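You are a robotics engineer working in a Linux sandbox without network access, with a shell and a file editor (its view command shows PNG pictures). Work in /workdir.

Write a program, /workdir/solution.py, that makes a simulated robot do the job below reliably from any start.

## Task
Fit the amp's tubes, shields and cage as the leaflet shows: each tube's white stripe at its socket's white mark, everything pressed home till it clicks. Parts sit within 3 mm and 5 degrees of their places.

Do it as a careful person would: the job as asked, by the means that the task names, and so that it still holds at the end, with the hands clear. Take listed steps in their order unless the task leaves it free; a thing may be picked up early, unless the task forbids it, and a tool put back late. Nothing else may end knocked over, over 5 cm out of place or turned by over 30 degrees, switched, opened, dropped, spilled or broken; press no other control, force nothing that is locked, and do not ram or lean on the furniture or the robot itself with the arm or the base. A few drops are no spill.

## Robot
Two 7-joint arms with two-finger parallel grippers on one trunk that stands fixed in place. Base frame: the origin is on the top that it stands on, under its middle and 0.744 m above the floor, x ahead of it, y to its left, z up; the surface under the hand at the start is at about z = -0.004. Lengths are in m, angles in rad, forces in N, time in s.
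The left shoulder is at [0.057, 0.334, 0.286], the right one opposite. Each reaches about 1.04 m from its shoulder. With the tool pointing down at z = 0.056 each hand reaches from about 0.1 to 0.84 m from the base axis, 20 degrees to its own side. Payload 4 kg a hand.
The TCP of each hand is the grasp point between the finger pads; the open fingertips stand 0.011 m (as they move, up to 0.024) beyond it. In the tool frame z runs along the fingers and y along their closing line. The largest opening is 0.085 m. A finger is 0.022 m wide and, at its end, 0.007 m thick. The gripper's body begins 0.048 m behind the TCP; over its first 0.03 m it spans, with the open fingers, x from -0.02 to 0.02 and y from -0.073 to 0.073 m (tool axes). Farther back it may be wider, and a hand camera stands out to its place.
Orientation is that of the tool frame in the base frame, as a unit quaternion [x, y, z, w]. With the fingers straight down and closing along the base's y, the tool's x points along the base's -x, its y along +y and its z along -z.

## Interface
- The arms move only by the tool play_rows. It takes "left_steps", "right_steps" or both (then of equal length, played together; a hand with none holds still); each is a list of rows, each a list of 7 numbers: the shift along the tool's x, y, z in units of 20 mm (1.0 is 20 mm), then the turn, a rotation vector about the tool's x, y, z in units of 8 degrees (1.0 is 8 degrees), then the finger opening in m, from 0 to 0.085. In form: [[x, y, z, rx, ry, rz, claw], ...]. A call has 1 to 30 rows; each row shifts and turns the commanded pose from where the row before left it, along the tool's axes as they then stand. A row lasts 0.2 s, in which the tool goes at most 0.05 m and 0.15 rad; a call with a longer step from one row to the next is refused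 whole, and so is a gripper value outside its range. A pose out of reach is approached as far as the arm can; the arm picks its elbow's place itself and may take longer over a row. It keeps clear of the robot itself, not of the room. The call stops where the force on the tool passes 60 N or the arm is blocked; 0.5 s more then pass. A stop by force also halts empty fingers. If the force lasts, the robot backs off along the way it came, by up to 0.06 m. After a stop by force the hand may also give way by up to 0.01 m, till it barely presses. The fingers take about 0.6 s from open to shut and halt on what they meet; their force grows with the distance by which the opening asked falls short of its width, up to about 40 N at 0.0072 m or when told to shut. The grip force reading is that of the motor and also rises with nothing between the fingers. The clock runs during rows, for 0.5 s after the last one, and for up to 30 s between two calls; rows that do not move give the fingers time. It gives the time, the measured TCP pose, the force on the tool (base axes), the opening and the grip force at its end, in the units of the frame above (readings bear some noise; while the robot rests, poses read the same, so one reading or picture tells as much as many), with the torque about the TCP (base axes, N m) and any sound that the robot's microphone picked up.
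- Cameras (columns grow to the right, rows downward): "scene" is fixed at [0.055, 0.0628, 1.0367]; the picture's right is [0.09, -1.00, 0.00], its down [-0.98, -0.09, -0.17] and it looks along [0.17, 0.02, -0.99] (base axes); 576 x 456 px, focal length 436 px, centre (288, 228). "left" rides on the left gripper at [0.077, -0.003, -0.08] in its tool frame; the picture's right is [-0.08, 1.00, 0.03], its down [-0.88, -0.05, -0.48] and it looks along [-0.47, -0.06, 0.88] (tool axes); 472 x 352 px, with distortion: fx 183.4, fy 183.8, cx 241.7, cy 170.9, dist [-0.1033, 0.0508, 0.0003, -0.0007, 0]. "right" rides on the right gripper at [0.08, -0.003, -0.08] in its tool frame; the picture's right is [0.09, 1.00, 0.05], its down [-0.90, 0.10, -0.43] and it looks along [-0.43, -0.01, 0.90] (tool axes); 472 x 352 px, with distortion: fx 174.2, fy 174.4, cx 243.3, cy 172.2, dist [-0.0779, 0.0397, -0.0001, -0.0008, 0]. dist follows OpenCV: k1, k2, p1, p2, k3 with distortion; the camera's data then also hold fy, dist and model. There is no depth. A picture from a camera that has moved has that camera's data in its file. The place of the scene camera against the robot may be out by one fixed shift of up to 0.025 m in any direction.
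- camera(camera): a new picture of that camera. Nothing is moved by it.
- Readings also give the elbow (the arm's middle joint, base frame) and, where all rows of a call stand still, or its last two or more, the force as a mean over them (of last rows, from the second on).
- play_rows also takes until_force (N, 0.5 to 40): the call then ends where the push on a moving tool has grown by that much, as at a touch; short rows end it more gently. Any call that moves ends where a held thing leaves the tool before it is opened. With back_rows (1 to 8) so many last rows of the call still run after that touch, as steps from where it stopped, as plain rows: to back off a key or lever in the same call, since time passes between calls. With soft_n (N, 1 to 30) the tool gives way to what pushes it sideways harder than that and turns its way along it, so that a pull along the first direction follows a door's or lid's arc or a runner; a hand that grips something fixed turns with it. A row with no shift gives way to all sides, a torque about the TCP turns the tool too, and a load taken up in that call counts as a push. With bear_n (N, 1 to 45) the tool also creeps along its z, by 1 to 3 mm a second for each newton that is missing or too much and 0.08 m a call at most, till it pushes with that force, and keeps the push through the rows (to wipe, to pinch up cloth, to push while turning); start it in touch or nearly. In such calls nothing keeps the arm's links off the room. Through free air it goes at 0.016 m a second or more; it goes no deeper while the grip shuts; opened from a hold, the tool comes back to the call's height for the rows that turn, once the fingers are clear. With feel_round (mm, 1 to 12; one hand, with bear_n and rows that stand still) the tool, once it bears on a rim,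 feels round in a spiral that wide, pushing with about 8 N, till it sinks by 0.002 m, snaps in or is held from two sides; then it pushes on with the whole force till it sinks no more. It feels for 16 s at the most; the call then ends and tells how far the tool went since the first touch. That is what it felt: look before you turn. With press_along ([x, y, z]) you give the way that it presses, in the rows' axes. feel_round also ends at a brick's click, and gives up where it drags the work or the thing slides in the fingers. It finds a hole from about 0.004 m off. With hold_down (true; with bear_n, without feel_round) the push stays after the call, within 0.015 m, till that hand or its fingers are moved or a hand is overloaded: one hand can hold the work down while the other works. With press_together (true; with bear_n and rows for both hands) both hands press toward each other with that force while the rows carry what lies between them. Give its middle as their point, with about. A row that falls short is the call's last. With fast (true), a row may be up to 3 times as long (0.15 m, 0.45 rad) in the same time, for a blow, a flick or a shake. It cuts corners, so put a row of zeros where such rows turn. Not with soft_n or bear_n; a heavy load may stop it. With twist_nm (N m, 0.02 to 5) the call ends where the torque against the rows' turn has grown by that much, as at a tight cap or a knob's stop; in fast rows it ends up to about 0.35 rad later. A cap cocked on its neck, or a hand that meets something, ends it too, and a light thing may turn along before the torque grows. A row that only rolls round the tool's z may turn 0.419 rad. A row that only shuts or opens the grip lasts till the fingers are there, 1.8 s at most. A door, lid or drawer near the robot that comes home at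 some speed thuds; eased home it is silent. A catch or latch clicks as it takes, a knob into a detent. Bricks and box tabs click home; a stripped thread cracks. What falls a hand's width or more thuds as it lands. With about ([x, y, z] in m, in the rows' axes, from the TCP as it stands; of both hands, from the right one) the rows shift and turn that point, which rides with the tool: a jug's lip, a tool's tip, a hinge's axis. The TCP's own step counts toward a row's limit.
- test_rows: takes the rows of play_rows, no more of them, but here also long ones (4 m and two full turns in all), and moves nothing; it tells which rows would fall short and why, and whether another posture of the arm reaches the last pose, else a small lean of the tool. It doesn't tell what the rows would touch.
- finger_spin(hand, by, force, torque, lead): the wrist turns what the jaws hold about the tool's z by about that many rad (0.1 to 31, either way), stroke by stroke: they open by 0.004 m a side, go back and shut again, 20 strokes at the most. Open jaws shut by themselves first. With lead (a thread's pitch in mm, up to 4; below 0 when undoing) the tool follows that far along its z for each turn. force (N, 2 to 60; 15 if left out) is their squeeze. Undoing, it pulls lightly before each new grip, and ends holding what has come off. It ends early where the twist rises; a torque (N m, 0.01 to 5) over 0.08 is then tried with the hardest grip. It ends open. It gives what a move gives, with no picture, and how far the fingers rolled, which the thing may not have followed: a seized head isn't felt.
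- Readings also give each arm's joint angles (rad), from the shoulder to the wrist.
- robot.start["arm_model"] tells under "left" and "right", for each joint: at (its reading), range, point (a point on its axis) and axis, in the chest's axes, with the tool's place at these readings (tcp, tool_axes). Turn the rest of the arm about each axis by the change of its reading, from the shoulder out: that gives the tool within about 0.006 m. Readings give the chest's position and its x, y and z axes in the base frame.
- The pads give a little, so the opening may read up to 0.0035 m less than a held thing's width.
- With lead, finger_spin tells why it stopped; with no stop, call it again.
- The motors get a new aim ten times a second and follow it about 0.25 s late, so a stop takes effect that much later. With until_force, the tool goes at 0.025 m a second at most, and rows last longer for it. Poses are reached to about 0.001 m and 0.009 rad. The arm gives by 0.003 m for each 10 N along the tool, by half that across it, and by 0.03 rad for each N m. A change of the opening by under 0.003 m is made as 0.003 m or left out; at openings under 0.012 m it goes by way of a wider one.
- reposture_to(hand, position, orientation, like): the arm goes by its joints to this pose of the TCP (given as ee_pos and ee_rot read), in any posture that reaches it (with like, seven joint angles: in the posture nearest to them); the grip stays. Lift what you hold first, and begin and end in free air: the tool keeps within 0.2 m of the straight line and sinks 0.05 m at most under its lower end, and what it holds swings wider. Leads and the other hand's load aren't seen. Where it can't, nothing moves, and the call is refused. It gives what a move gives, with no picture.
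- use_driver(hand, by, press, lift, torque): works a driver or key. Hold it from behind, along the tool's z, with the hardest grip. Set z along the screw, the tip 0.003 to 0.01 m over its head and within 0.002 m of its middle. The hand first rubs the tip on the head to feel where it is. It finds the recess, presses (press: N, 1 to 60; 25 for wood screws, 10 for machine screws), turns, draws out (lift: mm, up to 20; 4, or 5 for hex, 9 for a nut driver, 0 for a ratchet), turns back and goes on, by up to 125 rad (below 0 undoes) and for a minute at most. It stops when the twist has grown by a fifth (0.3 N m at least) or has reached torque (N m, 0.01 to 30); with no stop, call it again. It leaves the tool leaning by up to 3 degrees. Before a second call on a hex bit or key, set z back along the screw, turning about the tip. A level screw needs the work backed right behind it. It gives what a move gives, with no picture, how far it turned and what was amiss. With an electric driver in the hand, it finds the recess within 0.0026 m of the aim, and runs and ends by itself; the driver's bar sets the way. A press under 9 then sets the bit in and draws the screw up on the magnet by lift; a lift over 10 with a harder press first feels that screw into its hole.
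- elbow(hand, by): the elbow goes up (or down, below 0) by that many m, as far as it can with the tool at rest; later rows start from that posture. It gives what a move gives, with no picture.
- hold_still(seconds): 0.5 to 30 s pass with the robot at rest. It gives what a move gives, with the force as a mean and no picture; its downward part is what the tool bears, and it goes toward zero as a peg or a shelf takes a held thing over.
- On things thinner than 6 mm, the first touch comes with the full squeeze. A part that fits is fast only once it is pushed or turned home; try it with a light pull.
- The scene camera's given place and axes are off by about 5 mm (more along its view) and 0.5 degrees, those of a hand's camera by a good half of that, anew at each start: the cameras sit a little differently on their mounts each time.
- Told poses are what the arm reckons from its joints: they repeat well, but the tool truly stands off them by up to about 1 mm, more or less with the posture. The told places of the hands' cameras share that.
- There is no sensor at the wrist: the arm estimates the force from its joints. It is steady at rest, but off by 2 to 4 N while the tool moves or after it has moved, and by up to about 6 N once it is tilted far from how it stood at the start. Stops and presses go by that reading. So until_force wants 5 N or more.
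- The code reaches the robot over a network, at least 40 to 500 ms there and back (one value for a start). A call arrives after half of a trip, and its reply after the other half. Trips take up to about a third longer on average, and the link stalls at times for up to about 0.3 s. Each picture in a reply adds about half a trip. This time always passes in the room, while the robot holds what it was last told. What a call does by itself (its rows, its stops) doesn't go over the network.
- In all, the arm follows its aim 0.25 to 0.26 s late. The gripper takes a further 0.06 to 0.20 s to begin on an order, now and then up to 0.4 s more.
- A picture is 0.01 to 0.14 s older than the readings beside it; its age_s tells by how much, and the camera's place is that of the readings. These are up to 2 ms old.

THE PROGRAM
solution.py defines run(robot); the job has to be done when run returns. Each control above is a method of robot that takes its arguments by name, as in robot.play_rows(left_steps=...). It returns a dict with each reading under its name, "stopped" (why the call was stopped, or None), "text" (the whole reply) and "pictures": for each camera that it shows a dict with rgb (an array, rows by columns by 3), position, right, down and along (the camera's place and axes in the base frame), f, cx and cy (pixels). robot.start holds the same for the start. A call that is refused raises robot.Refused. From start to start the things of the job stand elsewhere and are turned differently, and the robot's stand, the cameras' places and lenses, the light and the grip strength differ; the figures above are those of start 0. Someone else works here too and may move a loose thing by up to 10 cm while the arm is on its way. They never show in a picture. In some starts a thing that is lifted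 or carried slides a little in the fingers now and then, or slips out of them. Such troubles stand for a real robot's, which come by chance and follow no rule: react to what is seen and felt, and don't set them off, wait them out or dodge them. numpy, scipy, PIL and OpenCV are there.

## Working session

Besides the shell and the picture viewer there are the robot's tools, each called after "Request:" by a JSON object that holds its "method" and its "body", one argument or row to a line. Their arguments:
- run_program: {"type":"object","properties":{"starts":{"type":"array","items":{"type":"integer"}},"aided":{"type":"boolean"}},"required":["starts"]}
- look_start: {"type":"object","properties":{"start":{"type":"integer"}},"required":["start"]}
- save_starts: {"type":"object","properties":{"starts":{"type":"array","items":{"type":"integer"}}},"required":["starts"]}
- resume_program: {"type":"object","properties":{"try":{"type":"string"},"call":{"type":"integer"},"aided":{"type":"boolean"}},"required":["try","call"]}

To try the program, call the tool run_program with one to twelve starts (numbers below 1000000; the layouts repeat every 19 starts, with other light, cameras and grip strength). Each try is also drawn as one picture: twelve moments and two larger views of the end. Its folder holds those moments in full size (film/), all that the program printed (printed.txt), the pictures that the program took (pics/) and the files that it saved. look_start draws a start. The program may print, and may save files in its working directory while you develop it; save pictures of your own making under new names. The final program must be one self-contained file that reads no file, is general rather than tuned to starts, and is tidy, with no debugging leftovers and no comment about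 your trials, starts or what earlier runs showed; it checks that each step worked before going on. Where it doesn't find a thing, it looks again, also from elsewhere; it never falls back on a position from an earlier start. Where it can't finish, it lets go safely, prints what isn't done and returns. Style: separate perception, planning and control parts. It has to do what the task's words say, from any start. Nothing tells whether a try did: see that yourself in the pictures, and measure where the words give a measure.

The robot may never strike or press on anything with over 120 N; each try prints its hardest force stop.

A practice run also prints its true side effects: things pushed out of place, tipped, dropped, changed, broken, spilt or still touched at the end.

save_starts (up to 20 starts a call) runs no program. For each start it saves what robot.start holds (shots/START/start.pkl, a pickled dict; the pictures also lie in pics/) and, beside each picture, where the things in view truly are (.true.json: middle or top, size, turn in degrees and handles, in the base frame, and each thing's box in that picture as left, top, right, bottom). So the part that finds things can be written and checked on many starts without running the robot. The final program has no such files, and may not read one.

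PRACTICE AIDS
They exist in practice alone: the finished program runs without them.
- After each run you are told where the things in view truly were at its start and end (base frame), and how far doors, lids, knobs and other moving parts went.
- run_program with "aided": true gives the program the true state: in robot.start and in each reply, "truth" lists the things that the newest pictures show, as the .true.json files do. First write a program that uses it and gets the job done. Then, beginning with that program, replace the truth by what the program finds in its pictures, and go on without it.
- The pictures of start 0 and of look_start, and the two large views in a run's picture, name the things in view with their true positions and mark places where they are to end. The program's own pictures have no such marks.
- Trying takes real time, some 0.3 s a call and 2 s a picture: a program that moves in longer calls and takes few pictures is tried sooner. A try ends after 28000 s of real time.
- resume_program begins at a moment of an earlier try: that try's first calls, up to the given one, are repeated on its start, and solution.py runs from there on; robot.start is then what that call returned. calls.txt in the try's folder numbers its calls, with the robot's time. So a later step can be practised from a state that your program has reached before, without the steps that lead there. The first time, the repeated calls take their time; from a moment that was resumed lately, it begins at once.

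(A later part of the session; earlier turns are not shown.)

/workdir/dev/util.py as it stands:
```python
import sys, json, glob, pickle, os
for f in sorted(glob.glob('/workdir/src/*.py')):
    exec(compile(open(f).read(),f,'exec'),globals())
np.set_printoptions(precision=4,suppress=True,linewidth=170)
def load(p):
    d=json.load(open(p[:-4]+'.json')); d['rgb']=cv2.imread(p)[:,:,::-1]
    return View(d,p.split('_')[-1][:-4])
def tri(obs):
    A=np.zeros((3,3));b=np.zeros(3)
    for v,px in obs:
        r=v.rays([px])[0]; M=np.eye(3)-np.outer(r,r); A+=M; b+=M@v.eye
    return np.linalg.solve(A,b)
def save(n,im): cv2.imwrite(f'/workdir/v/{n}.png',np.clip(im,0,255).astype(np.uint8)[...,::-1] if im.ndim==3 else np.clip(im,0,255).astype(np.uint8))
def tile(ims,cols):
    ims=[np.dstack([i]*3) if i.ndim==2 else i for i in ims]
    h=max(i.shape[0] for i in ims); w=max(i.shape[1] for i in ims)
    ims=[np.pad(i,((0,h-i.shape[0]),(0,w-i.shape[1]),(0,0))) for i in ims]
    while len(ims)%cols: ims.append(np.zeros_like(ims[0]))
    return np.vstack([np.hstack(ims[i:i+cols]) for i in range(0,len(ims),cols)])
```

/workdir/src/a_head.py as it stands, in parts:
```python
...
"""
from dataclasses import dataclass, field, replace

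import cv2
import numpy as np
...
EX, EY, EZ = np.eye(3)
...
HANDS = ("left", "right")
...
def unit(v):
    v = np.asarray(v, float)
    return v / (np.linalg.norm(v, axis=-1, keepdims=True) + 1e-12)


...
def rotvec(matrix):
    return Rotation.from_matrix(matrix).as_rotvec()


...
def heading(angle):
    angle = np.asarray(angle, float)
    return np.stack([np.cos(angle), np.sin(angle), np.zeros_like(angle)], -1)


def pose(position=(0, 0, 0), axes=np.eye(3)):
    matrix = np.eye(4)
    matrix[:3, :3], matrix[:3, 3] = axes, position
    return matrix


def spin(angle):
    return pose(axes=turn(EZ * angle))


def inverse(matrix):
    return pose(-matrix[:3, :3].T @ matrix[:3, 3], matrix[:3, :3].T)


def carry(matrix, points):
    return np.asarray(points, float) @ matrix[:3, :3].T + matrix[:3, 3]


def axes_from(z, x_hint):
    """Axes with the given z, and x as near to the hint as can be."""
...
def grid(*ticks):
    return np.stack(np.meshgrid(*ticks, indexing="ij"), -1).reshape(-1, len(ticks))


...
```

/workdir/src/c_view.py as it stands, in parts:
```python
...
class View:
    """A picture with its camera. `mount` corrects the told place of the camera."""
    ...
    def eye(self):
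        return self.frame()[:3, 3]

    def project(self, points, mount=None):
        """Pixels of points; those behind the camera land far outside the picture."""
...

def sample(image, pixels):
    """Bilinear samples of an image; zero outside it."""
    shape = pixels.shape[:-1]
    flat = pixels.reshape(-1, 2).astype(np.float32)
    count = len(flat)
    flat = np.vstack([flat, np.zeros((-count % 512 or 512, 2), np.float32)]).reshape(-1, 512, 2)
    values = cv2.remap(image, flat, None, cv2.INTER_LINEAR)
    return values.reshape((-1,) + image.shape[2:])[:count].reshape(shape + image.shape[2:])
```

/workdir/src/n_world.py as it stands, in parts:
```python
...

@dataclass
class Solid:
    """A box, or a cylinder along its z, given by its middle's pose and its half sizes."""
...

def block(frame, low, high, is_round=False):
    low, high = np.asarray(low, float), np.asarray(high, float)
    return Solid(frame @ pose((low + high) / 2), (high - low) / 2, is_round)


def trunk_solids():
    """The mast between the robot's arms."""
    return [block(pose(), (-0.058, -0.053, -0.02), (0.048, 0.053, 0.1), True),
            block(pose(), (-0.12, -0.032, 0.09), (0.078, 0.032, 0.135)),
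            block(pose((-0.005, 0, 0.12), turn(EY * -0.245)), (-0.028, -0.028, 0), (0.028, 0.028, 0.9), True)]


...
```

Request:
{"method": "run_program", "body": {
  "starts": [14,15,16,17,18,20,22,28],
  "aided": true
}}

```text
start 14: the program ran to its end; ended at 312 s after 141 calls; force stops 0; side effects: none; picture: runs/011_start14/film.png
truly, at the start (base frame, m): preamp tube middle [0.137, 0.163, 0.011], turned -43.0 degrees; preamp tube middle [0.464, 0.249, 0.011], turned -99.0 degrees; power tube middle [0.29, 0.185, 0.051], turned 60.0 degrees; rectifier tube middle [0.234, 0.231, 0.013], turned -99.0 degrees; tube shield middle [0.158, -0.162, 0.015], turned 68.0 degrees; tube shield middle [0.226, -0.339, 0.015], turned -150.0 degrees; tube cage middle [0.463, -0.326, 0.023], turned 93.0 degrees; leaflet middle [0.594, 0.025, 0.121], turned -88.0 degrees; amp chassis middle [0.369, -0.048, 0.059], turned -86.0 degrees; black tone knob middle [0.39, 0.305, 0.006], turned -47.0 degrees; tube holder middle [0.267, 0.167, 0.008], turned -53.0 degrees; gold volume knob middle [0.339, 0.349, 0.006], turned -103.0 degrees; black tone knob middle [0.276, 0.342, 0.006], turned -97.0 degrees; soapbar pickup middle [0.398, 0.427, 0.011], turned 26.0 degrees; soapbar pickup middle [0.309, 0.436, 0.011], turned 3.0 degrees; gold volume knob middle [0.164, 0.337, 0.006], turned -64.0 degrees
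truly, at the end (base frame, m): preamp tube middle [0.171, 0.237, 0.012], turned -22.0 degrees; preamp tube middle [0.464, 0.249, 0.011], turned -99.0 degrees; power tube middle [0.29, 0.185, 0.051], turned 60.0 degrees; rectifier tube middle [0.265, 0.308, 0.013], turned -113.0 degrees; tube shield middle [0.158, -0.162, 0.015], turned 68.0 degrees; tube shield middle [0.226, -0.339, 0.015], turned -150.0 degrees; tube cage middle [0.463, -0.326, 0.023], turned 93.0 degrees; black tone knob middle [0.276, 0.342, 0.006], turned -97.0 degrees; gold volume knob middle [0.339, 0.349, 0.006], turned -103.0 degrees; black tone knob middle [0.39, 0.305, 0.006], turned -47.0 degrees; soapbar pickup middle [0.309, 0.436, 0.011], turned 3.0 degrees; tube holder middle [0.267, 0.167, 0.008], turned -53.0 degrees; gold volume knob middle [0.164, 0.337, 0.006], turned -64.0 degrees; soapbar pickup middle [0.398, 0.427, 0.011], turned 26.0 degrees; soapbar pickup middle [0.185, 0.433, 0.011], turned -22.0 degrees; amp chassis middle [0.369, -0.048, 0.059], turned -86.0 degrees
56

start 15: the program ran to its end; ended at 342 s after 142 calls; force stops 0; side effects: none; picture: runs/011_start15/film.png
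truly, at the start (base frame, m): preamp tube middle [0.184, 0.223, 0.01], turned -106.0 degrees; preamp tube middle [0.456, 0.216, 0.01], turned 165.0 degrees; power tube middle [0.317, 0.271, 0.011], turned -92.0 degrees; rectifier tube middle [0.233, 0.303, 0.052], turned 61.0 degrees; tube shield middle [0.315, -0.197, 0.014], turned -19.0 degrees; tube shield middle [0.189, -0.223, 0.014], turned 108.0 degrees; tube cage middle [0.456, -0.269, 0.021], turned 16.0 degrees; leaflet middle [0.595, 0.054, 0.137], turned -86.0 degrees; amp chassis middle [0.344, 0.036, 0.058], turned -86.0 degrees; tube holder middle [0.261, 0.309, 0.007], turned -79.0 degrees; black tone knob middle [0.401, 0.392, 0.004], turned -85.0 degrees; gold volume knob middle [0.322, 0.416, 0.004], turned -113.0 degrees; black tone knob middle [0.239, 0.39, 0.004], turned -39.0 degrees
truly, at the end (base frame, m): preamp tube middle [0.184, 0.223, 0.01], turned -106.0 degrees; preamp tube middle [0.456, 0.216, 0.01], turned 165.0 degrees; power tube middle [0.317, 0.271, 0.011], turned -92.0 degrees; rectifier tube middle [0.233, 0.303, 0.052], turned 61.0 degrees; tube shield middle [0.315, -0.197, 0.014], turned -19.0 degrees; tube shield middle [0.189, -0.223, 0.014], turned 108.0 degrees; tube cage middle [0.456, -0.269, 0.021], turned 16.0 degrees; gold volume knob middle [0.322, 0.416, 0.004], turned -113.0 degrees; black tone knob middle [0.401, 0.392, 0.004], turned -85.0 degrees; soapbar pickup middle [0.371, 0.485, 0.01], turned -12.0 degrees; black tone knob middle [0.239, 0.39, 0.004], turned -39.0 degrees; tube holder middle [0.261, 0.309, 0.007], turned -79.0 degrees; soapbar pickup middle [0.28, 0.517, 0.01], turned -17.0 degrees; soapbar pickup middle [0.179, 0.488, 0.01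], turned -37.0 degrees; gold volume knob middle [0.138, 0.365, 0.004], turned -105.0 degrees; amp chassis middle [0.344, 0.036, 0.058], turned -86.0 degrees
54

start 16: the program ran to its end; ended at 388 s after 146 calls; force stops 0; side effects: none; picture: runs/011_start16/film.png
truly, at the start (base frame, m): preamp tube middle [0.296, 0.406, 0.006], turned 17.0 degrees; preamp tube middle [0.516, 0.412, 0.006], turned 119.0 degrees; power tube middle [0.365, 0.409, 0.007], turned -123.0 degrees; rectifier tube middle [0.341, 0.325, 0.047], turned 144.0 degrees; tube shield middle [0.108, 0.038, 0.01], turned -157.0 degrees; tube shield middle [0.134, -0.155, 0.01], turned 29.0 degrees; tube cage middle [0.37, -0.133, 0.017], turned -28.0 degrees; amp chassis middle [0.369, 0.098, 0.053], turned -90.0 degrees; leaflet middle [0.58, 0.051, 0.125], turned -91.0 degrees; gold volume knob middle [0.379, 0.488, 0.0], turned -66.0 degrees; black tone knob middle [0.448, 0.424, 0.0], turned -70.0 degrees; tube holder middle [0.369, 0.326, 0.003], turned -88.0 degrees; black tone knob middle [0.283, 0.518, 0.0], turned -123.0 degrees; soapbar pickup middle [0.453, 0.587, 0.006], turned 4.0 degrees; soapbar pickup middle [0.364, 0.601, 0.006], turned 22.0 degrees; soapbar pickup middle [0.263, 0.601, 0.006], turned 21.0 degrees
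truly, at the end (base frame, m): preamp tube middle [0.296, 0.406, 0.006], turned 17.0 degrees; preamp tube middle [0.516, 0.412, 0.006], turned 119.0 degrees; power tube middle [0.365, 0.409, 0.007], turned -123.0 degrees; rectifier tube middle [0.341, 0.325, 0.047], turned 144.0 degrees; tube shield middle [0.108, 0.038, 0.01], turned -157.0 degrees; tube shield middle [0.134, -0.155, 0.01], turned 29.0 degrees; tube cage middle [0.37, -0.133, 0.017], turned -28.0 degrees; tube holder middle [0.369, 0.326, 0.003], turned -88.0 degrees; amp chassis middle [0.369, 0.098, 0.053], turned -90.0 degrees; black tone knob middle [0.448, 0.424, 0.0], turned -70.0 degrees; gold volume knob middle [0.379, 0.488, 0.0], turned -66.0 degrees; leaflet middle [0.58, 0.051, 0.125], turned -91.0 degrees; black tone knob middle [0.283, 0.518, 0.0], turned -123.0 degrees; gold volume knob middle [0.197, 0.488, 0.0], turned -137.0 degrees; soapbar pickup middle [0.453, 0.587, 0.006], turned 4.0 degrees; patch plug middle [0.175, -0.539, -0.001], turned -90.0 degrees
56

start 17: the program ran to its end; ended at 410 s after 142 calls; force stops 0; side effects: none; picture: runs/011_start17/film.png
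truly, at the start (base frame, m): preamp tube middle [0.153, 0.159, 0.008], turned 135.0 degrees; preamp tube middle [0.44, 0.183, 0.008], turned 157.0 degrees; power tube middle [0.315, 0.275, 0.009], turned -102.0 degrees; rectifier tube middle [0.248, 0.162, 0.009], turned -95.0 degrees; tube shield middle [0.177, -0.12, 0.012], turned 67.0 degrees; tube shield middle [0.051, -0.204, 0.012], turned 68.0 degrees; tube cage middle [0.3, -0.335, 0.019], turned 148.0 degrees; leaflet middle [0.577, -0.008, 0.129], turned -88.0 degrees; tube holder middle [0.306, 0.218, 0.004], turned -88.0 degrees; amp chassis middle [0.344, -0.023, 0.056], turned -95.0 degrees; black tone knob middle [0.361, 0.35, 0.002], turned -82.0 degrees; black tone knob middle [0.262, 0.329, 0.002], turned -113.0 degrees; gold volume knob middle [0.314, 0.389, 0.002], turned -132.0 degrees; soapbar pickup middle [0.399, 0.448, 0.008], turned 17.0 degrees; gold volume knob middle [0.196, 0.34, 0.002], turned -73.0 degrees
truly, at the end (base frame, m): preamp tube middle [0.153, 0.159, 0.008], turned 135.0 degrees; preamp tube middle [0.44, 0.183, 0.008], turned 157.0 degrees; power tube middle [0.315, 0.275, 0.009], turned -102.0 degrees; rectifier tube middle [0.248, 0.162, 0.009], turned -95.0 degrees; tube shield middle [0.177, -0.12, 0.012], turned 67.0 degrees; tube shield middle [0.051, -0.204, 0.012], turned 68.0 degrees; tube cage middle [0.3, -0.335, 0.019], turned 148.0 degrees; tube holder middle [0.306, 0.218, 0.004], turned -88.0 degrees; black tone knob middle [0.361, 0.35, 0.002], turned -82.0 degrees; black tone knob middle [0.262, 0.329, 0.002], turned -113.0 degrees; gold volume knob middle [0.314, 0.389, 0.002], turned -132.0 degrees; gold volume knob middle [0.196, 0.34,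 0.002], turned -73.0 degrees; soapbar pickup middle [0.399, 0.448, 0.008], turned 17.0 degrees; soapbar pickup middle [0.275, 0.472, 0.008], turned 3.0 degrees; amp chassis middle [0.344, -0.023, 0.056], turned -95.0 degrees; soapbar pickup middle [0.185, 0.475, 0.008], turned -42.0 degrees
56

start 18: the program ran to its end; ended at 388 s after 154 calls; force stops 0; side effects: none; picture: runs/011_start18/film.png
truly, at the start (base frame, m): preamp tube middle [0.222, 0.211, 0.008], turned 94.0 degrees; preamp tube middle [0.465, 0.197, 0.008], turned -88.0 degrees; power tube middle [0.381, 0.253, 0.052], turned 55.0 degrees; rectifier tube middle [0.238, 0.108, 0.01], turned -30.0 degrees; tube shield middle [0.217, -0.161, 0.012], turned -89.0 degrees; tube shield middle [0.189, -0.325, 0.012], turned -10.0 degrees; tube cage middle [0.425, -0.34, 0.021], turned 83.0 degrees; amp chassis middle [0.364, 0.012, 0.062], turned -88.0 degrees; leaflet middle [0.624, 0.028, 0.115], turned -89.0 degrees; tube holder middle [0.349, 0.256, 0.004], turned -94.0 degrees; black tone knob middle [0.398, 0.373, 0.0], turned -77.0 degrees; black tone knob middle [0.287, 0.351, 0.0], turned -66.0 degrees; gold volume knob middle [0.339, 0.42, 0.0], turned -114.0 degrees
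truly, at the end (base frame, m): preamp tube middle [0.222, 0.211, 0.008], turned 94.0 degrees; preamp tube middle [0.465, 0.197, 0.008], turned -88.0 degrees; power tube middle [0.381, 0.253, 0.052], turned 55.0 degrees; rectifier tube middle [0.238, 0.108, 0.01], turned -30.0 degrees; tube shield middle [0.217, -0.161, 0.012], turned -89.0 degrees; tube shield middle [0.233, -0.37, 0.012], turned 103.0 degrees; tube cage middle [0.425, -0.34, 0.021], turned 83.0 degrees; tube holder middle [0.349, 0.256, 0.004], turned -94.0 degrees; black tone knob middle [0.287, 0.351, 0.0], turned -66.0 degrees; black tone knob middle [0.398, 0.373, 0.0], turned -77.0 degrees; gold volume knob middle [0.339, 0.42, 0.0], turned -114.0 degrees; gold volume knob middle [0.241, 0.4, 0.0], turned -132.0 degrees; soapbar pickup middle [0.282, 0.484, 0.006], turned -10.0 degrees; amp chassis middle [0.364, 0.012, 0.062], turned -88.0 degrees; soapbar pickup middle [0.45, 0.51, 0.006], turned -42.0 degrees; soapbar pickup middle [0.202, 0.484, 0.006], turned -14.0 degrees
56

start 20: the program ran to its end; ended at 327 s after 130 calls; force stops 0; side effects: none; picture: runs/011_start20/film.png
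truly, at the start (base frame, m): preamp tube middle [0.222, 0.229, 0.011], turned -82.0 degrees; preamp tube middle [0.537, 0.164, 0.011], turned -16.0 degrees; power tube middle [0.445, 0.204, 0.012], turned 35.0 degrees; rectifier tube middle [0.374, 0.19, 0.013], turned -80.0 degrees; tube shield middle [0.191, -0.298, 0.015], turned 30.0 degrees; tube cage middle [0.337, -0.325, 0.024], turned 167.0 degrees; leaflet middle [0.569, -0.163, 0.119], turned -97.0 degrees; amp chassis middle [0.362, -0.094, 0.063], turned -96.0 degrees; tube holder middle [0.398, 0.124, 0.008], turned -87.0 degrees; black tone knob middle [0.495, 0.239, 0.004], turned -52.0 degrees; gold volume knob middle [0.364, 0.25, 0.004], turned -125.0 degrees; black tone knob middle [0.34, 0.293, 0.004], turned -105.0 degrees; soapbar pickup middle [0.491, 0.354, 0.01], turned -50.0 degrees; soapbar pickup middle [0.407, 0.394, 0.01], turned -2.0 degrees; gold volume knob middle [0.231, 0.316, 0.004], turned -74.0 degrees; soapbar pickup middle [0.295, 0.411, 0.01], turned -26.0 degrees
truly, at the end (base frame, m): preamp tube middle [0.305, 0.255, 0.011], turned 107.0 degrees; preamp tube middle [0.537, 0.164, 0.011], turned -16.0 degrees; power tube middle [0.445, 0.204, 0.012], turned 35.0 degrees; rectifier tube middle [0.374, 0.19, 0.013], turned -80.0 degrees; tube shield middle [0.168, -0.172, 0.015], turned -83.0 degrees; tube shield middle [0.191, -0.298, 0.015], turned 30.0 degrees; tube cage middle [0.337, -0.325, 0.024], turned 167.0 degrees; black tone knob middle [0.34, 0.293, 0.004], turned -105.0 degrees; soapbar pickup middle [0.295, 0.411, 0.01], turned -26.0 degrees; gold volume knob middle [0.231, 0.316, 0.004], turned -74.0 degrees; gold volume knob middle [0.364, 0.25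, 0.004], turned -125.0 degrees; amp chassis middle [0.362, -0.094, 0.063], turned -96.0 degrees; soapbar pickup middle [0.407, 0.394, 0.01], turned -2.0 degrees; leaflet middle [0.569, -0.163, 0.119], turned -97.0 degrees; soapbar pickup middle [0.491, 0.354, 0.01], turned -50.0 degrees; black tone knob middle [0.495, 0.239, 0.004], turned -52.0 degrees
52

start 22: the program ran to its end; ended at 362 s after 152 calls; force stops 0; side effects: none; picture: runs/011_start22/film.png
truly, at the start (base frame, m): preamp tube middle [0.179, 0.126, 0.01], turned -79.0 degrees; preamp tube middle [0.412, 0.25, 0.01], turned -85.0 degrees; power tube middle [0.374, 0.276, 0.012], turned -39.0 degrees; rectifier tube middle [0.324, 0.177, 0.058], turned -28.0 degrees; tube shield middle [0.144, -0.128, 0.015], turned 147.0 degrees; tube shield middle [0.215, -0.327, 0.015], turned -125.0 degrees; tube cage middle [0.402, -0.381, 0.023], turned 18.0 degrees; leaflet middle [0.611, -0.088, 0.121], turned -98.0 degrees; amp chassis middle [0.379, -0.069, 0.064], turned -101.0 degrees; tube holder middle [0.356, 0.176, 0.007], turned -92.0 degrees; gold volume knob middle [0.397, 0.329, 0.003], turned -87.0 degrees; black tone knob middle [0.513, 0.337, 0.003], turned -105.0 degrees; gold volume knob middle [0.276, 0.285, 0.003], turned -40.0 degrees; black tone knob middle [0.341, 0.364, 0.003], turned -143.0 degrees; soapbar pickup middle [0.413, 0.407, 0.009], turned -1.0 degrees; soapbar pickup middle [0.504, 0.429, 0.009], turned -10.0 degrees
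truly, at the end (base frame, m): preamp tube middle [0.179, 0.126, 0.01], turned -79.0 degrees; preamp tube middle [0.412, 0.25, 0.01], turned -85.0 degrees; power tube middle [0.374, 0.276, 0.012], turned -39.0 degrees; rectifier tube middle [0.324, 0.177, 0.058], turned -28.0 degrees; tube shield middle [0.144, -0.128, 0.015], turned 147.0 degrees; tube shield middle [0.165, -0.311, 0.014], turned -43.0 degrees; tube cage middle [0.402, -0.381, 0.023], turned 18.0 degrees; black tone knob middle [0.341, 0.364, 0.003], turned -143.0 degrees; soapbar pickup middle [0.413, 0.407, 0.009], turned -1.0 degrees; soapbar pickup middle [0.276, 0.436, 0.009], turned -61.0 degrees; gold volume knob middle [0.397, 0.329, 0.003], turned -87.0 degrees; gold volume knob middle [0.276, 0.285, 0.003], turned -40.0 degrees; soapbar pickup middle [0.504, 0.429, 0.009], turned -10.0 degrees; black tone knob middle [0.513, 0.337, 0.003], turned -105.0 degrees; tube holder middle [0.356, 0.176, 0.007], turned -92.0 degrees; amp chassis middle [0.379, -0.069, 0.064], turned -101.0 degrees
56

start 28: the program ran to its end; ended at 309 s after 142 calls; force stops 0; side effects: none; picture: runs/011_start28/film.png
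truly, at the start (base frame, m): preamp tube middle [0.245, 0.243, 0.012], turned -5.0 degrees; preamp tube middle [0.49, 0.263, 0.012], turned -128.0 degrees; power tube middle [0.388, 0.293, 0.013], turned 67.0 degrees; rectifier tube middle [0.312, 0.193, 0.014], turned 121.0 degrees; tube shield middle [0.16, -0.181, 0.017], turned -105.0 degrees; tube shield middle [0.275, -0.209, 0.017], turned 98.0 degrees; tube cage middle [0.407, -0.286, 0.024], turned 164.0 degrees; black tone knob middle [0.492, 0.322, 0.005], turned -117.0 degrees; tube holder middle [0.383, 0.241, 0.009], turned -103.0 degrees; gold volume knob middle [0.413, 0.368, 0.005], turned -105.0 degrees; amp chassis middle [0.37, 0.003, 0.062], turned -96.0 degrees; soapbar pickup middle [0.509, 0.445, 0.012], turned -4.0 degrees; leaflet middle [0.617, -0.014, 0.126], turned -96.0 degrees; black tone knob middle [0.349, 0.398, 0.005], turned -106.0 degrees; soapbar pickup middle [0.41, 0.467, 0.012], turned 2.0 degrees; soapbar pickup middle [0.324, 0.482, 0.012], turned -2.0 degrees
truly, at the end (base frame, m): preamp tube middle [0.245, 0.243, 0.012], turned -5.0 degrees; preamp tube middle [0.49, 0.263, 0.012], turned -128.0 degrees; power tube middle [0.388, 0.293, 0.013], turned 67.0 degrees; rectifier tube middle [0.312, 0.193, 0.014], turned 121.0 degrees; tube shield middle [0.16, -0.181, 0.017], turned -105.0 degrees; tube shield middle [0.275, -0.209, 0.017], turned 98.0 degrees; tube cage middle [0.407, -0.286, 0.024], turned 164.0 degrees; tube holder middle [0.383, 0.241, 0.009], turned -103.0 degrees; gold volume knob middle [0.413, 0.368, 0.005], turned -105.0 degrees; black tone knob middle [0.492, 0.322, 0.005], turned -117.0 degrees; black tone knob middle [0.349, 0.398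, 0.005], turned -106.0 degrees; soapbar pickup middle [0.41, 0.467, 0.012], turned 2.0 degrees; soapbar pickup middle [0.509, 0.445, 0.012], turned -4.0 degrees; soapbar pickup middle [0.324, 0.482, 0.012], turned -2.0 degrees; gold volume knob middle [0.222, 0.432, 0.005], turned -74.0 degrees; amp chassis middle [0.37, 0.003, 0.062], turned -96.0 degrees
56
```

```bash
cd /workdir
cat >> dev/util.py <<'E'
DATA=sorted(glob.glob('/workdir/runs/009_*/views.pkl')+glob.glob('/workdir/runs/01[01]_*/views.pkl'),key=lambda p:int(p.split('start')[1].split('/')[0]))
def mkview(d):
    v=View.__new__(View); v.__dict__.update({k:x for k,x in d.items() if k in('camera','tools','blockers','rgb','told','mount','focal','centre','dist')}); return v
def num(p): return int(p.split('start')[1].split('/')[0])
def data(p):
    if isinstance(p,int): p=[q for q in DATA if num(q)==p][0]
    T,out=pickle.load(open(p,'rb'))
    return T,[(t,mkview(d)) for t,d in out]
def label(im,t): im=np.ascontiguousarray(np.clip(im,0,255).astype(np.uint8)); cv2.putText(im,str(t),(2,12),0,.42,(255,255,0),1); return im
E
cat > dev/m4.py <<'E'
from util import *
ims=[]
for p in DATA:
    T,vs=data(p); a=T['amp chassis'][0]; s=a['size'][0]/.3
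    A=pose([*a['centre'][:2],a['foot_top_z'][0]])@spin(np.radians(a['yaw']+90))
    y,x=np.meshgrid(np.arange(.14,-.14,-.0006),np.arange(0.005,-.06,-.0006))
    cal=[v for t,v in vs if t=='cal']
    for v in (cal[2],cal[-4]):
        ims.append(label(sample(v.rgb,v.project(carry(A,s*np.stack([x,y,0*x+.075],-1)))),num(p)))
save('a',tile(ims,4))
E
cd dev; python3 m4.py
```

```text
(no output)
```

View /workdir/v/a.png

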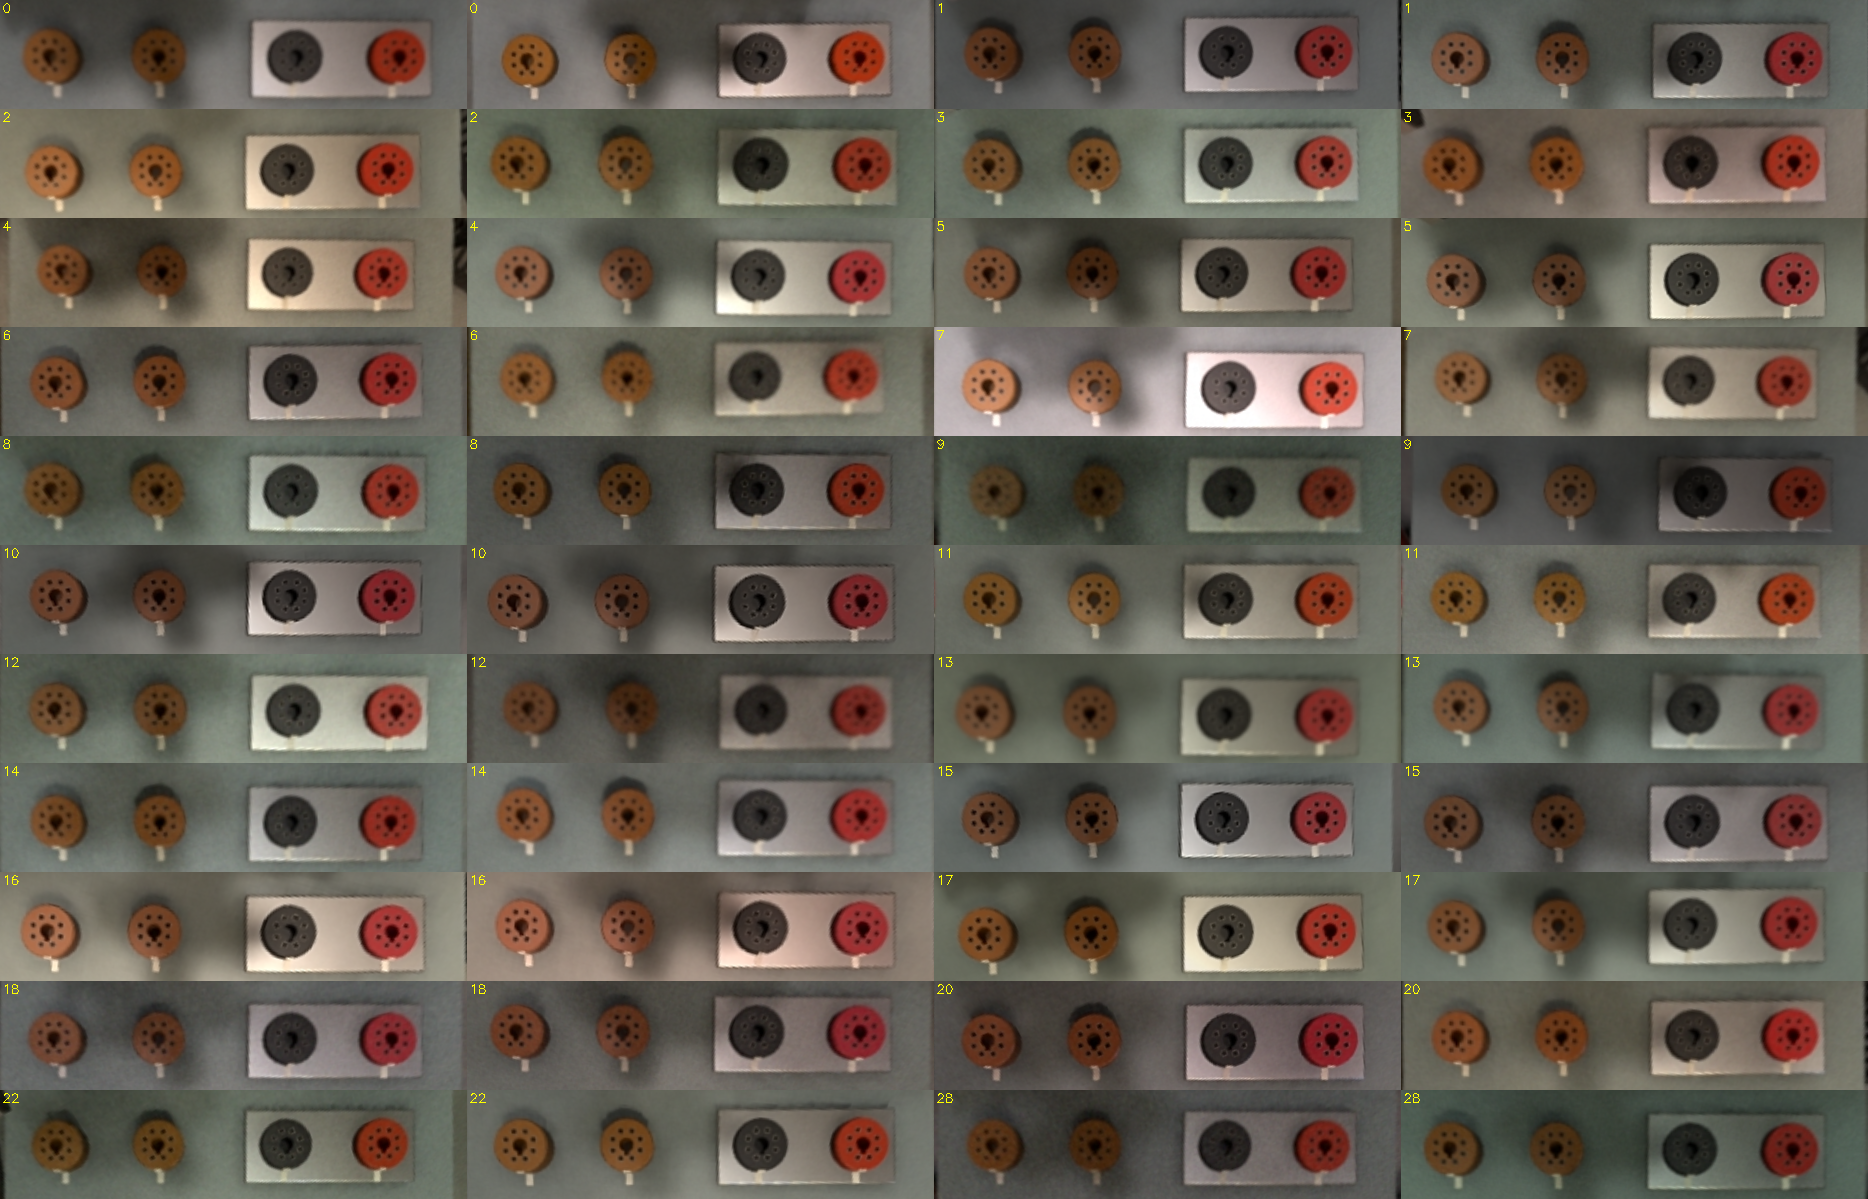

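```bash
cd /workdir; cat > src/b_kit.py <<'E'
# ======================================================================================
# The kit. Sizes are nominal; one common scale is measured on the amp.
# ======================================================================================

# The amp's frame lies on the bench under its row of sockets: x to its back, y to its left.
SOCKET_Y = np.array([0.106, 0.043, -0.038, -0.098])
SOCKET_TOP = 0.075
SOCKET_RADIUS = 0.0155
PIN_CIRCLE = 0.0088


@dataclass
class Amp:
    frame: np.ndarray
    scale: float

    @property
    def bench(self):
        return self.frame[2, 3]

    def point(self, local):
        return carry(self.frame, self.scale * np.asarray(local, float))

    def socket(self, index):
        return self.point([0, SOCKET_Y[index], SOCKET_TOP])

    def nudged(self, change):
        """Shifted by x, y, z, turned about the vertical and scaled."""
        return Amp(pose(change[:3]) @ self.frame @ spin(change[3]), self.scale + change[4])
E
python3 - <<'E'
p='/workdir/src/a_head.py'; s=open(p).read()
s=s.replace("from dataclasses import dataclass, field, replace\n","from dataclasses import dataclass, field, replace\nfrom functools import cached_property\n")
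open(p,'w').write(s)
p='/workdir/src/c_view.py'; s=open(p).read()
s=s.replace('''

def sample(image''','''
    def inside(self, pixels, border=2):
        return ((pixels > border) & (pixels < np.array(self.rgb.shape[1::-1]) - 1 - border)).all(-1)

    @cached_property
    def robot_range(self):
        """For each pixel the distance to the robot's own arms and hands, or 9 m."""
        rows, columns = self.rgb.shape[:2]
        pixels = grid(np.arange(0.5, rows, 2), np.arange(0.5, columns, 2))[:, ::-1]
        rays = self.rays(pixels).astype(np.float32)
        nearest = np.full(len(rays), 9, np.float32)
        for ball in self.blockers:
            offset, radius = ball[:3] - self.eye, ball[3] + 0.002
            distance = np.linalg.norm(offset)
            if distance > radius + 0.002:
                hit = rays @ np.float32(offset) > np.sqrt(distance ** 2 - radius ** 2)
                nearest[hit] = np.minimum(nearest[hit], distance - radius)
        nearest = cv2.morphologyEx(nearest.reshape(-1, (columns + 1) // 2), cv2.MORPH_OPEN, disc(4))
        return cv2.resize(nearest, (columns, rows), interpolation=cv2.INTER_NEAREST)

    def sees(self, points, solids=()):
        """Which points lie in the picture, hidden neither by the robot nor by the solids."""
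        pixels = self.project(points)
        seen = self.inside(pixels) & (sample(self.robot_range, pixels) > np.linalg.norm(points - self.eye, axis=-1))
        for solid in solids:
            seen &= ~solid.hides(self.eye, points)
        return seen

    @cached_property
    def tone(self):
        """The picture's colours as multiples of the bench top's, which removes cast and exposure."""
        bench = grid(np.arange(0, 0.56, 0.01), np.arange(-0.48, 0.5, 0.01), [0.0])
        pixels = self.project(bench[self.sees(bench)])
        colours = sample(self.rgb, pixels) if len(pixels) > 100 else self.rgb.reshape(-1, 3)
        colours = colours.astype(np.float32) + 2
        level = colours.mean(1, keepdims=True)
        return (self.rgb.astype(np.float32) + 2) / (np.median(colours / level, axis=0) * np.median(level))

    def plan_view(self, sheet, solids=()):
        """The colours at the points of a sheet, and which of them are seen."""
        return sample(self.tone, self.project(sheet)), self.sees(sheet, solids)


def sheet_at(frame, reach, step):
    """A square of points in the frame's xy plane; the first index runs along x."""
    reach = np.broadcast_to(reach, 2)
    x, y = (np.arange(-round(r / step), round(r / step) + 1) * step for r in reach)
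    return carry(frame, grid(x, y, [0.0])).reshape(len(x), len(y), 3)


def disc(radius):
    return cv2.getStructuringElement(cv2.MORPH_ELLIPSE, (2 * radius + 1,) * 2)


def blur(image, sigma):
    return cv2.GaussianBlur(np.float32(image), (0, 0), sigma)


def peaks(image, spacing, floor):
    """Indices of the local maxima above the floor, the highest first."""
    found = np.argwhere((image == ndimage.maximum_filter(image, 2 * spacing + 1)) & (image > floor))
    return found[np.argsort(-image[tuple(found.T)])]


def summit(before, middle, after):
    """Offset of the top of a parabola through three neighbouring values."""
    return np.clip(0.5 * (after - before) / np.maximum(2 * middle - before - after, 1e-9), -1, 1)


def sample(image''')
open(p,'w').write(s)
p='/workdir/src/n_world.py'; s=open(p).read()
i=s.index('@dataclass\nclass Solid'); j=s.index('def trunk_solids')
solid=s[i:j]; s=s[:i]+s[j:]; open(p,'w').write(s)
solid=solid.replace('''

def block(''','''
    def hides(self, eye, points):
        """Whether the lines from the eye to the points pass through the solid."""
        start = carry(inverse(self.frame), eye)
        run = carry(inverse(self.frame), points) - start + 1e-12
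        ends = np.stack([(-self.half - start) / run, (self.half - start) / run])
        enter, leave = ends.min(0).max(-1), ends.max(0).min(-1)
        if self.is_round:
            square = (run[..., :2] ** 2).sum(-1)
            middle = -(run[..., :2] @ start[:2]) / square
            chord = np.sqrt(np.maximum(middle ** 2 - (start[:2] @ start[:2] - self.half[0] ** 2) / square, 0))
            enter, leave = np.maximum(enter, middle - chord), np.minimum(leave, middle + chord)
        return np.maximum(enter, 0) < np.minimum(leave, 1)


def block(''')
open('/workdir/src/a_head.py','a').write('\n\n'+solid.rstrip()+'\n')
E
cat > src/d_amp.py <<'E'
# ======================================================================================
# Perception: the amp, and the cameras' true places
# ======================================================================================

def warmth(tone):
    """Near 0 on grey things, about 1 on orange and red ones."""
    return (tone[..., 0] - tone[..., 2]) / (tone.mean(-1) + 0.1)


def redness(tone):
    return (tone[..., 0] - tone[..., 1]) / (tone.mean(-1) + 0.1)


def spot_amp(views):
    """A first guess at the amp from its row of sockets: orange, orange, black, red."""
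    sheet = sheet_at(pose((0.35, 0, SOCKET_TOP - 0.005)), (0.25, 0.45), 0.002)
    best, best_score = None, 0.1
    shares = (SOCKET_Y - SOCKET_Y[0]) / (SOCKET_Y[3] - SOCKET_Y[0])
    for view in views:
        tone, seen = view.plan_view(sheet)
        warm, red = blur(warmth(tone) * seen, 2.5), blur(redness(tone) * seen, 2.5)
        dark = -np.log(blur(tone.mean(-1), 2.5) + 0.05)
        warm_spots = cv2.morphologyEx(warm, cv2.MORPH_TOPHAT, disc(10))
        dark_spots = cv2.morphologyEx(dark, cv2.MORPH_TOPHAT, disc(10))
        spots = peaks(warm_spots, 5, 0.15)[:60]
        for first in spots:
            for last in spots:
                span = sheet[tuple(first)] - sheet[tuple(last)]
                scale = np.linalg.norm(span) / (SOCKET_Y[0] - SOCKET_Y[3])
                if not 0.82 < scale < 1.2:
                    continue
                row = [tuple(np.rint(first + share * (last - first)).astype(int)) for share in shares]
                between = [tuple(np.rint(first + share * (last - first)).astype(int)) for share in (0.155, 0.5, 0.85)]
                score = min(warm_spots[row[0]], warm_spots[row[1]], dark_spots[row[2]], warm_spots[row[3]],
                            2 * (red[row[3]] - red[row[0]])) - max(0, *(warm[cell] - 0.25 for cell in between))
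                if score > best_score:
                    axes = axes_from(EZ, np.cross(span, EZ))
                    origin = sheet[tuple(first)] - scale * axes @ [0, SOCKET_Y[0], SOCKET_TOP]
                    best, best_score = Amp(pose(origin, axes), scale), score
    return best


def sight_socket(view, amp, index, reach):
    """The pixel of an empty socket's middle, found by its ring of pin holes; None if unseen."""
    step, centre = 0.0004, amp.socket(index)
    frame = pose(centre, amp.frame[:3, :3] * amp.scale)
    if not view.sees(sheet_at(frame, 0.014, 0.014)).all() or unit(view.eye - centre)[2] < 0.55:
        return None
    local = sheet_at(pose(), 0.02, step)
    radius = np.linalg.norm(local, axis=-1)
    holes = PIN_CIRCLE * heading(np.radians(np.arange(22.5, 360, 45)))
    dots = np.exp(-0.5 * (np.linalg.norm(local[:, :, None] - holes, axis=-1).min(-1) / 0.0012) ** 2)
    band = np.abs(radius - PIN_CIRCLE - 0.0003) < 0.003
    dots = np.float32((dots[band].mean() - dots) * band)
    sheet = sheet_at(frame, 0.02 + reach, step)
    tone = sample(view.tone, view.project(sheet))
    blob = cv2.matchTemplate(np.float32(warmth(tone)), np.float32(radius < SOCKET_RADIUS), cv2.TM_CCOEFF_NORMED)
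    light = np.log(tone[..., 0] + 0.05)
    light -= blur(light, 6)
    energy = cv2.matchTemplate(light ** 2, np.float32(band), cv2.TM_CCORR)
    match = cv2.matchTemplate(light, dots, cv2.TM_CCORR) / np.sqrt(np.maximum(energy, 1e-6) * (dots ** 2).sum())
    near = np.linalg.norm(np.indices(blob.shape).T - np.unravel_index(blob.argmax(), blob.shape), axis=-1).T < 18
    i, j = np.unravel_index(np.argmax((match * near)[1:-1, 1:-1]), np.subtract(match.shape, 2)) + np.array([1, 1])
    if blob.max() < 0.5 or match[i, j] < 0.55:
        return None
    offset = np.array([i + summit(*match[i - 1:i + 2, j]), j + summit(*match[i, j - 1:j + 2])]) - len(match) // 2
    return view.project(carry(frame, [*offset * step, 0]))


def calibrate(views, amp, mounts):
    """Fits the amp and corrects the hand cameras' mounts, from views with the hands turned many ways.

    Gives the amp, or None if a camera saw too few sockets.
    """
    for reach in (0.016, 0.005):
        sights = [(k, index, pixel) for k, view in enumerate(views) for index in (0, 1, 3)
                  if (pixel := sight_socket(view, amp, index, reach)) is not None]
        if any(len({k for k, _, _ in sights if views[k].camera == hand}) < 3 for hand in HANDS):
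            return None

        def misfit(values):
            trial, errors = amp.nudged(values[:5]), values[17:].reshape(-1, 3)
            mount = dict(zip(HANDS, values[5:17].reshape(2, 6)))
            pixels = [views[k].project(trial.socket(index) + errors[k], mount[views[k].camera]) - pixel
                      for k, index, pixel in sights]
            return np.concatenate([np.ravel(pixels) / 0.25, errors.ravel() / 0.0004,
                                   values[5:17] / np.tile(np.repeat([0.004, 0.006], 3), 2)])

        start = np.concatenate([np.zeros(5), mounts["left"], mounts["right"], np.zeros(3 * len(views))])
        values = least_squares(misfit, start, loss="soft_l1", f_scale=2, x_scale=0.003, max_nfev=25).x
        amp = amp.nudged(values[:5])
        mounts["left"][:], mounts["right"][:] = values[5:11], values[11:17]
    return amp
E
cat > dev/t_cal.py <<'E'
from util import *
import time
res=[];out={};acc=[]
for p in DATA:
    T,vs=data(p); a=T['amp chassis'][0]; s=a['size'][0]/.3
    A=pose([*a['centre'][:2],a['foot_top_z'][0]])@spin(np.radians(a['yaw']+90))
    t=time.time()
    amp0=spot_amp([v for t_,v in vs[:2]])
    cal=[v for t_,v in vs if t_=='cal']; mounts={v.camera:v.mount for v in cal}
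    amp=calibrate(cal,amp0,mounts)
    e=[]
    for v in cal:
        for i in (0,1,3):
            px=sight_socket(v,amp,i,.004)
            if px is not None:
                r=v.rays([px])[0]; c=amp.socket(i); q=v.eye+r*(c[2]-v.eye[2])/r[2]; e.append([i,*((q-c)@amp.frame[:3,:3])[:2]*1e3])
    e=np.array(e); res.append(e)
    print(num(p),np.round((amp0.frame-amp.frame)[:3,3]*1e3),np.round(carry(inverse(A),amp.frame[:3,3])/s*1e3,1),round(amp.scale/s,4),np.degrees(rotvec(A[:3,:3].T@amp.frame[:3,:3]))[2].round(1),len(e),e[:,1:].std(0).round(2),(mounts['left'][:3]*1e3).round(1),(mounts['right'][:3]*1e3).round(1),round(time.time()-t,1))
    out[num(p)]=(amp.frame,amp.scale,mounts)
e=np.vstack(res)
for i in (0,1,3): print(e[e[:,0]==i].mean(0))
pickle.dump(out,open('cal.pkl','wb'))
E
cd dev; python3 t_cal.py
```

```text
0 [-2.  0.  2.] [-27.4   2.1   1.4] 0.9935 0.1 33 [0.28 0.18] [ 0.4 -0.1  6.6] [ 2.   1.5 -3. ] 2.3
1 [ 1. -2. -4.] [-27.9   2.5   0.8] 0.9929 0.4 27 [0.56 0.33] [ 0.8 -1.1 -0.9] [1.5 0.7 1.7] 2.1Traceback (most recent call last):
  File "/workdir/dev/t_cal.py", line 10, in <module>
    amp=calibrate(cal,amp0,mounts)
  File "/workdir/src/d_amp.py", line 77, in calibrate
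    if (pixel := sight_socket(view, amp, index, reach)) is not None]
                 ~~~~~~~~~~~~^^^^^^^^^^^^^^^^^^^^^^^^^
  File "/workdir/src/d_amp.py", line 45, in sight_socket
    step, centre = 0.0004, amp.socket(index)
                           ^^^^^^^^^^
AttributeError: 'NoneType' object has no attribute 'socket'
```

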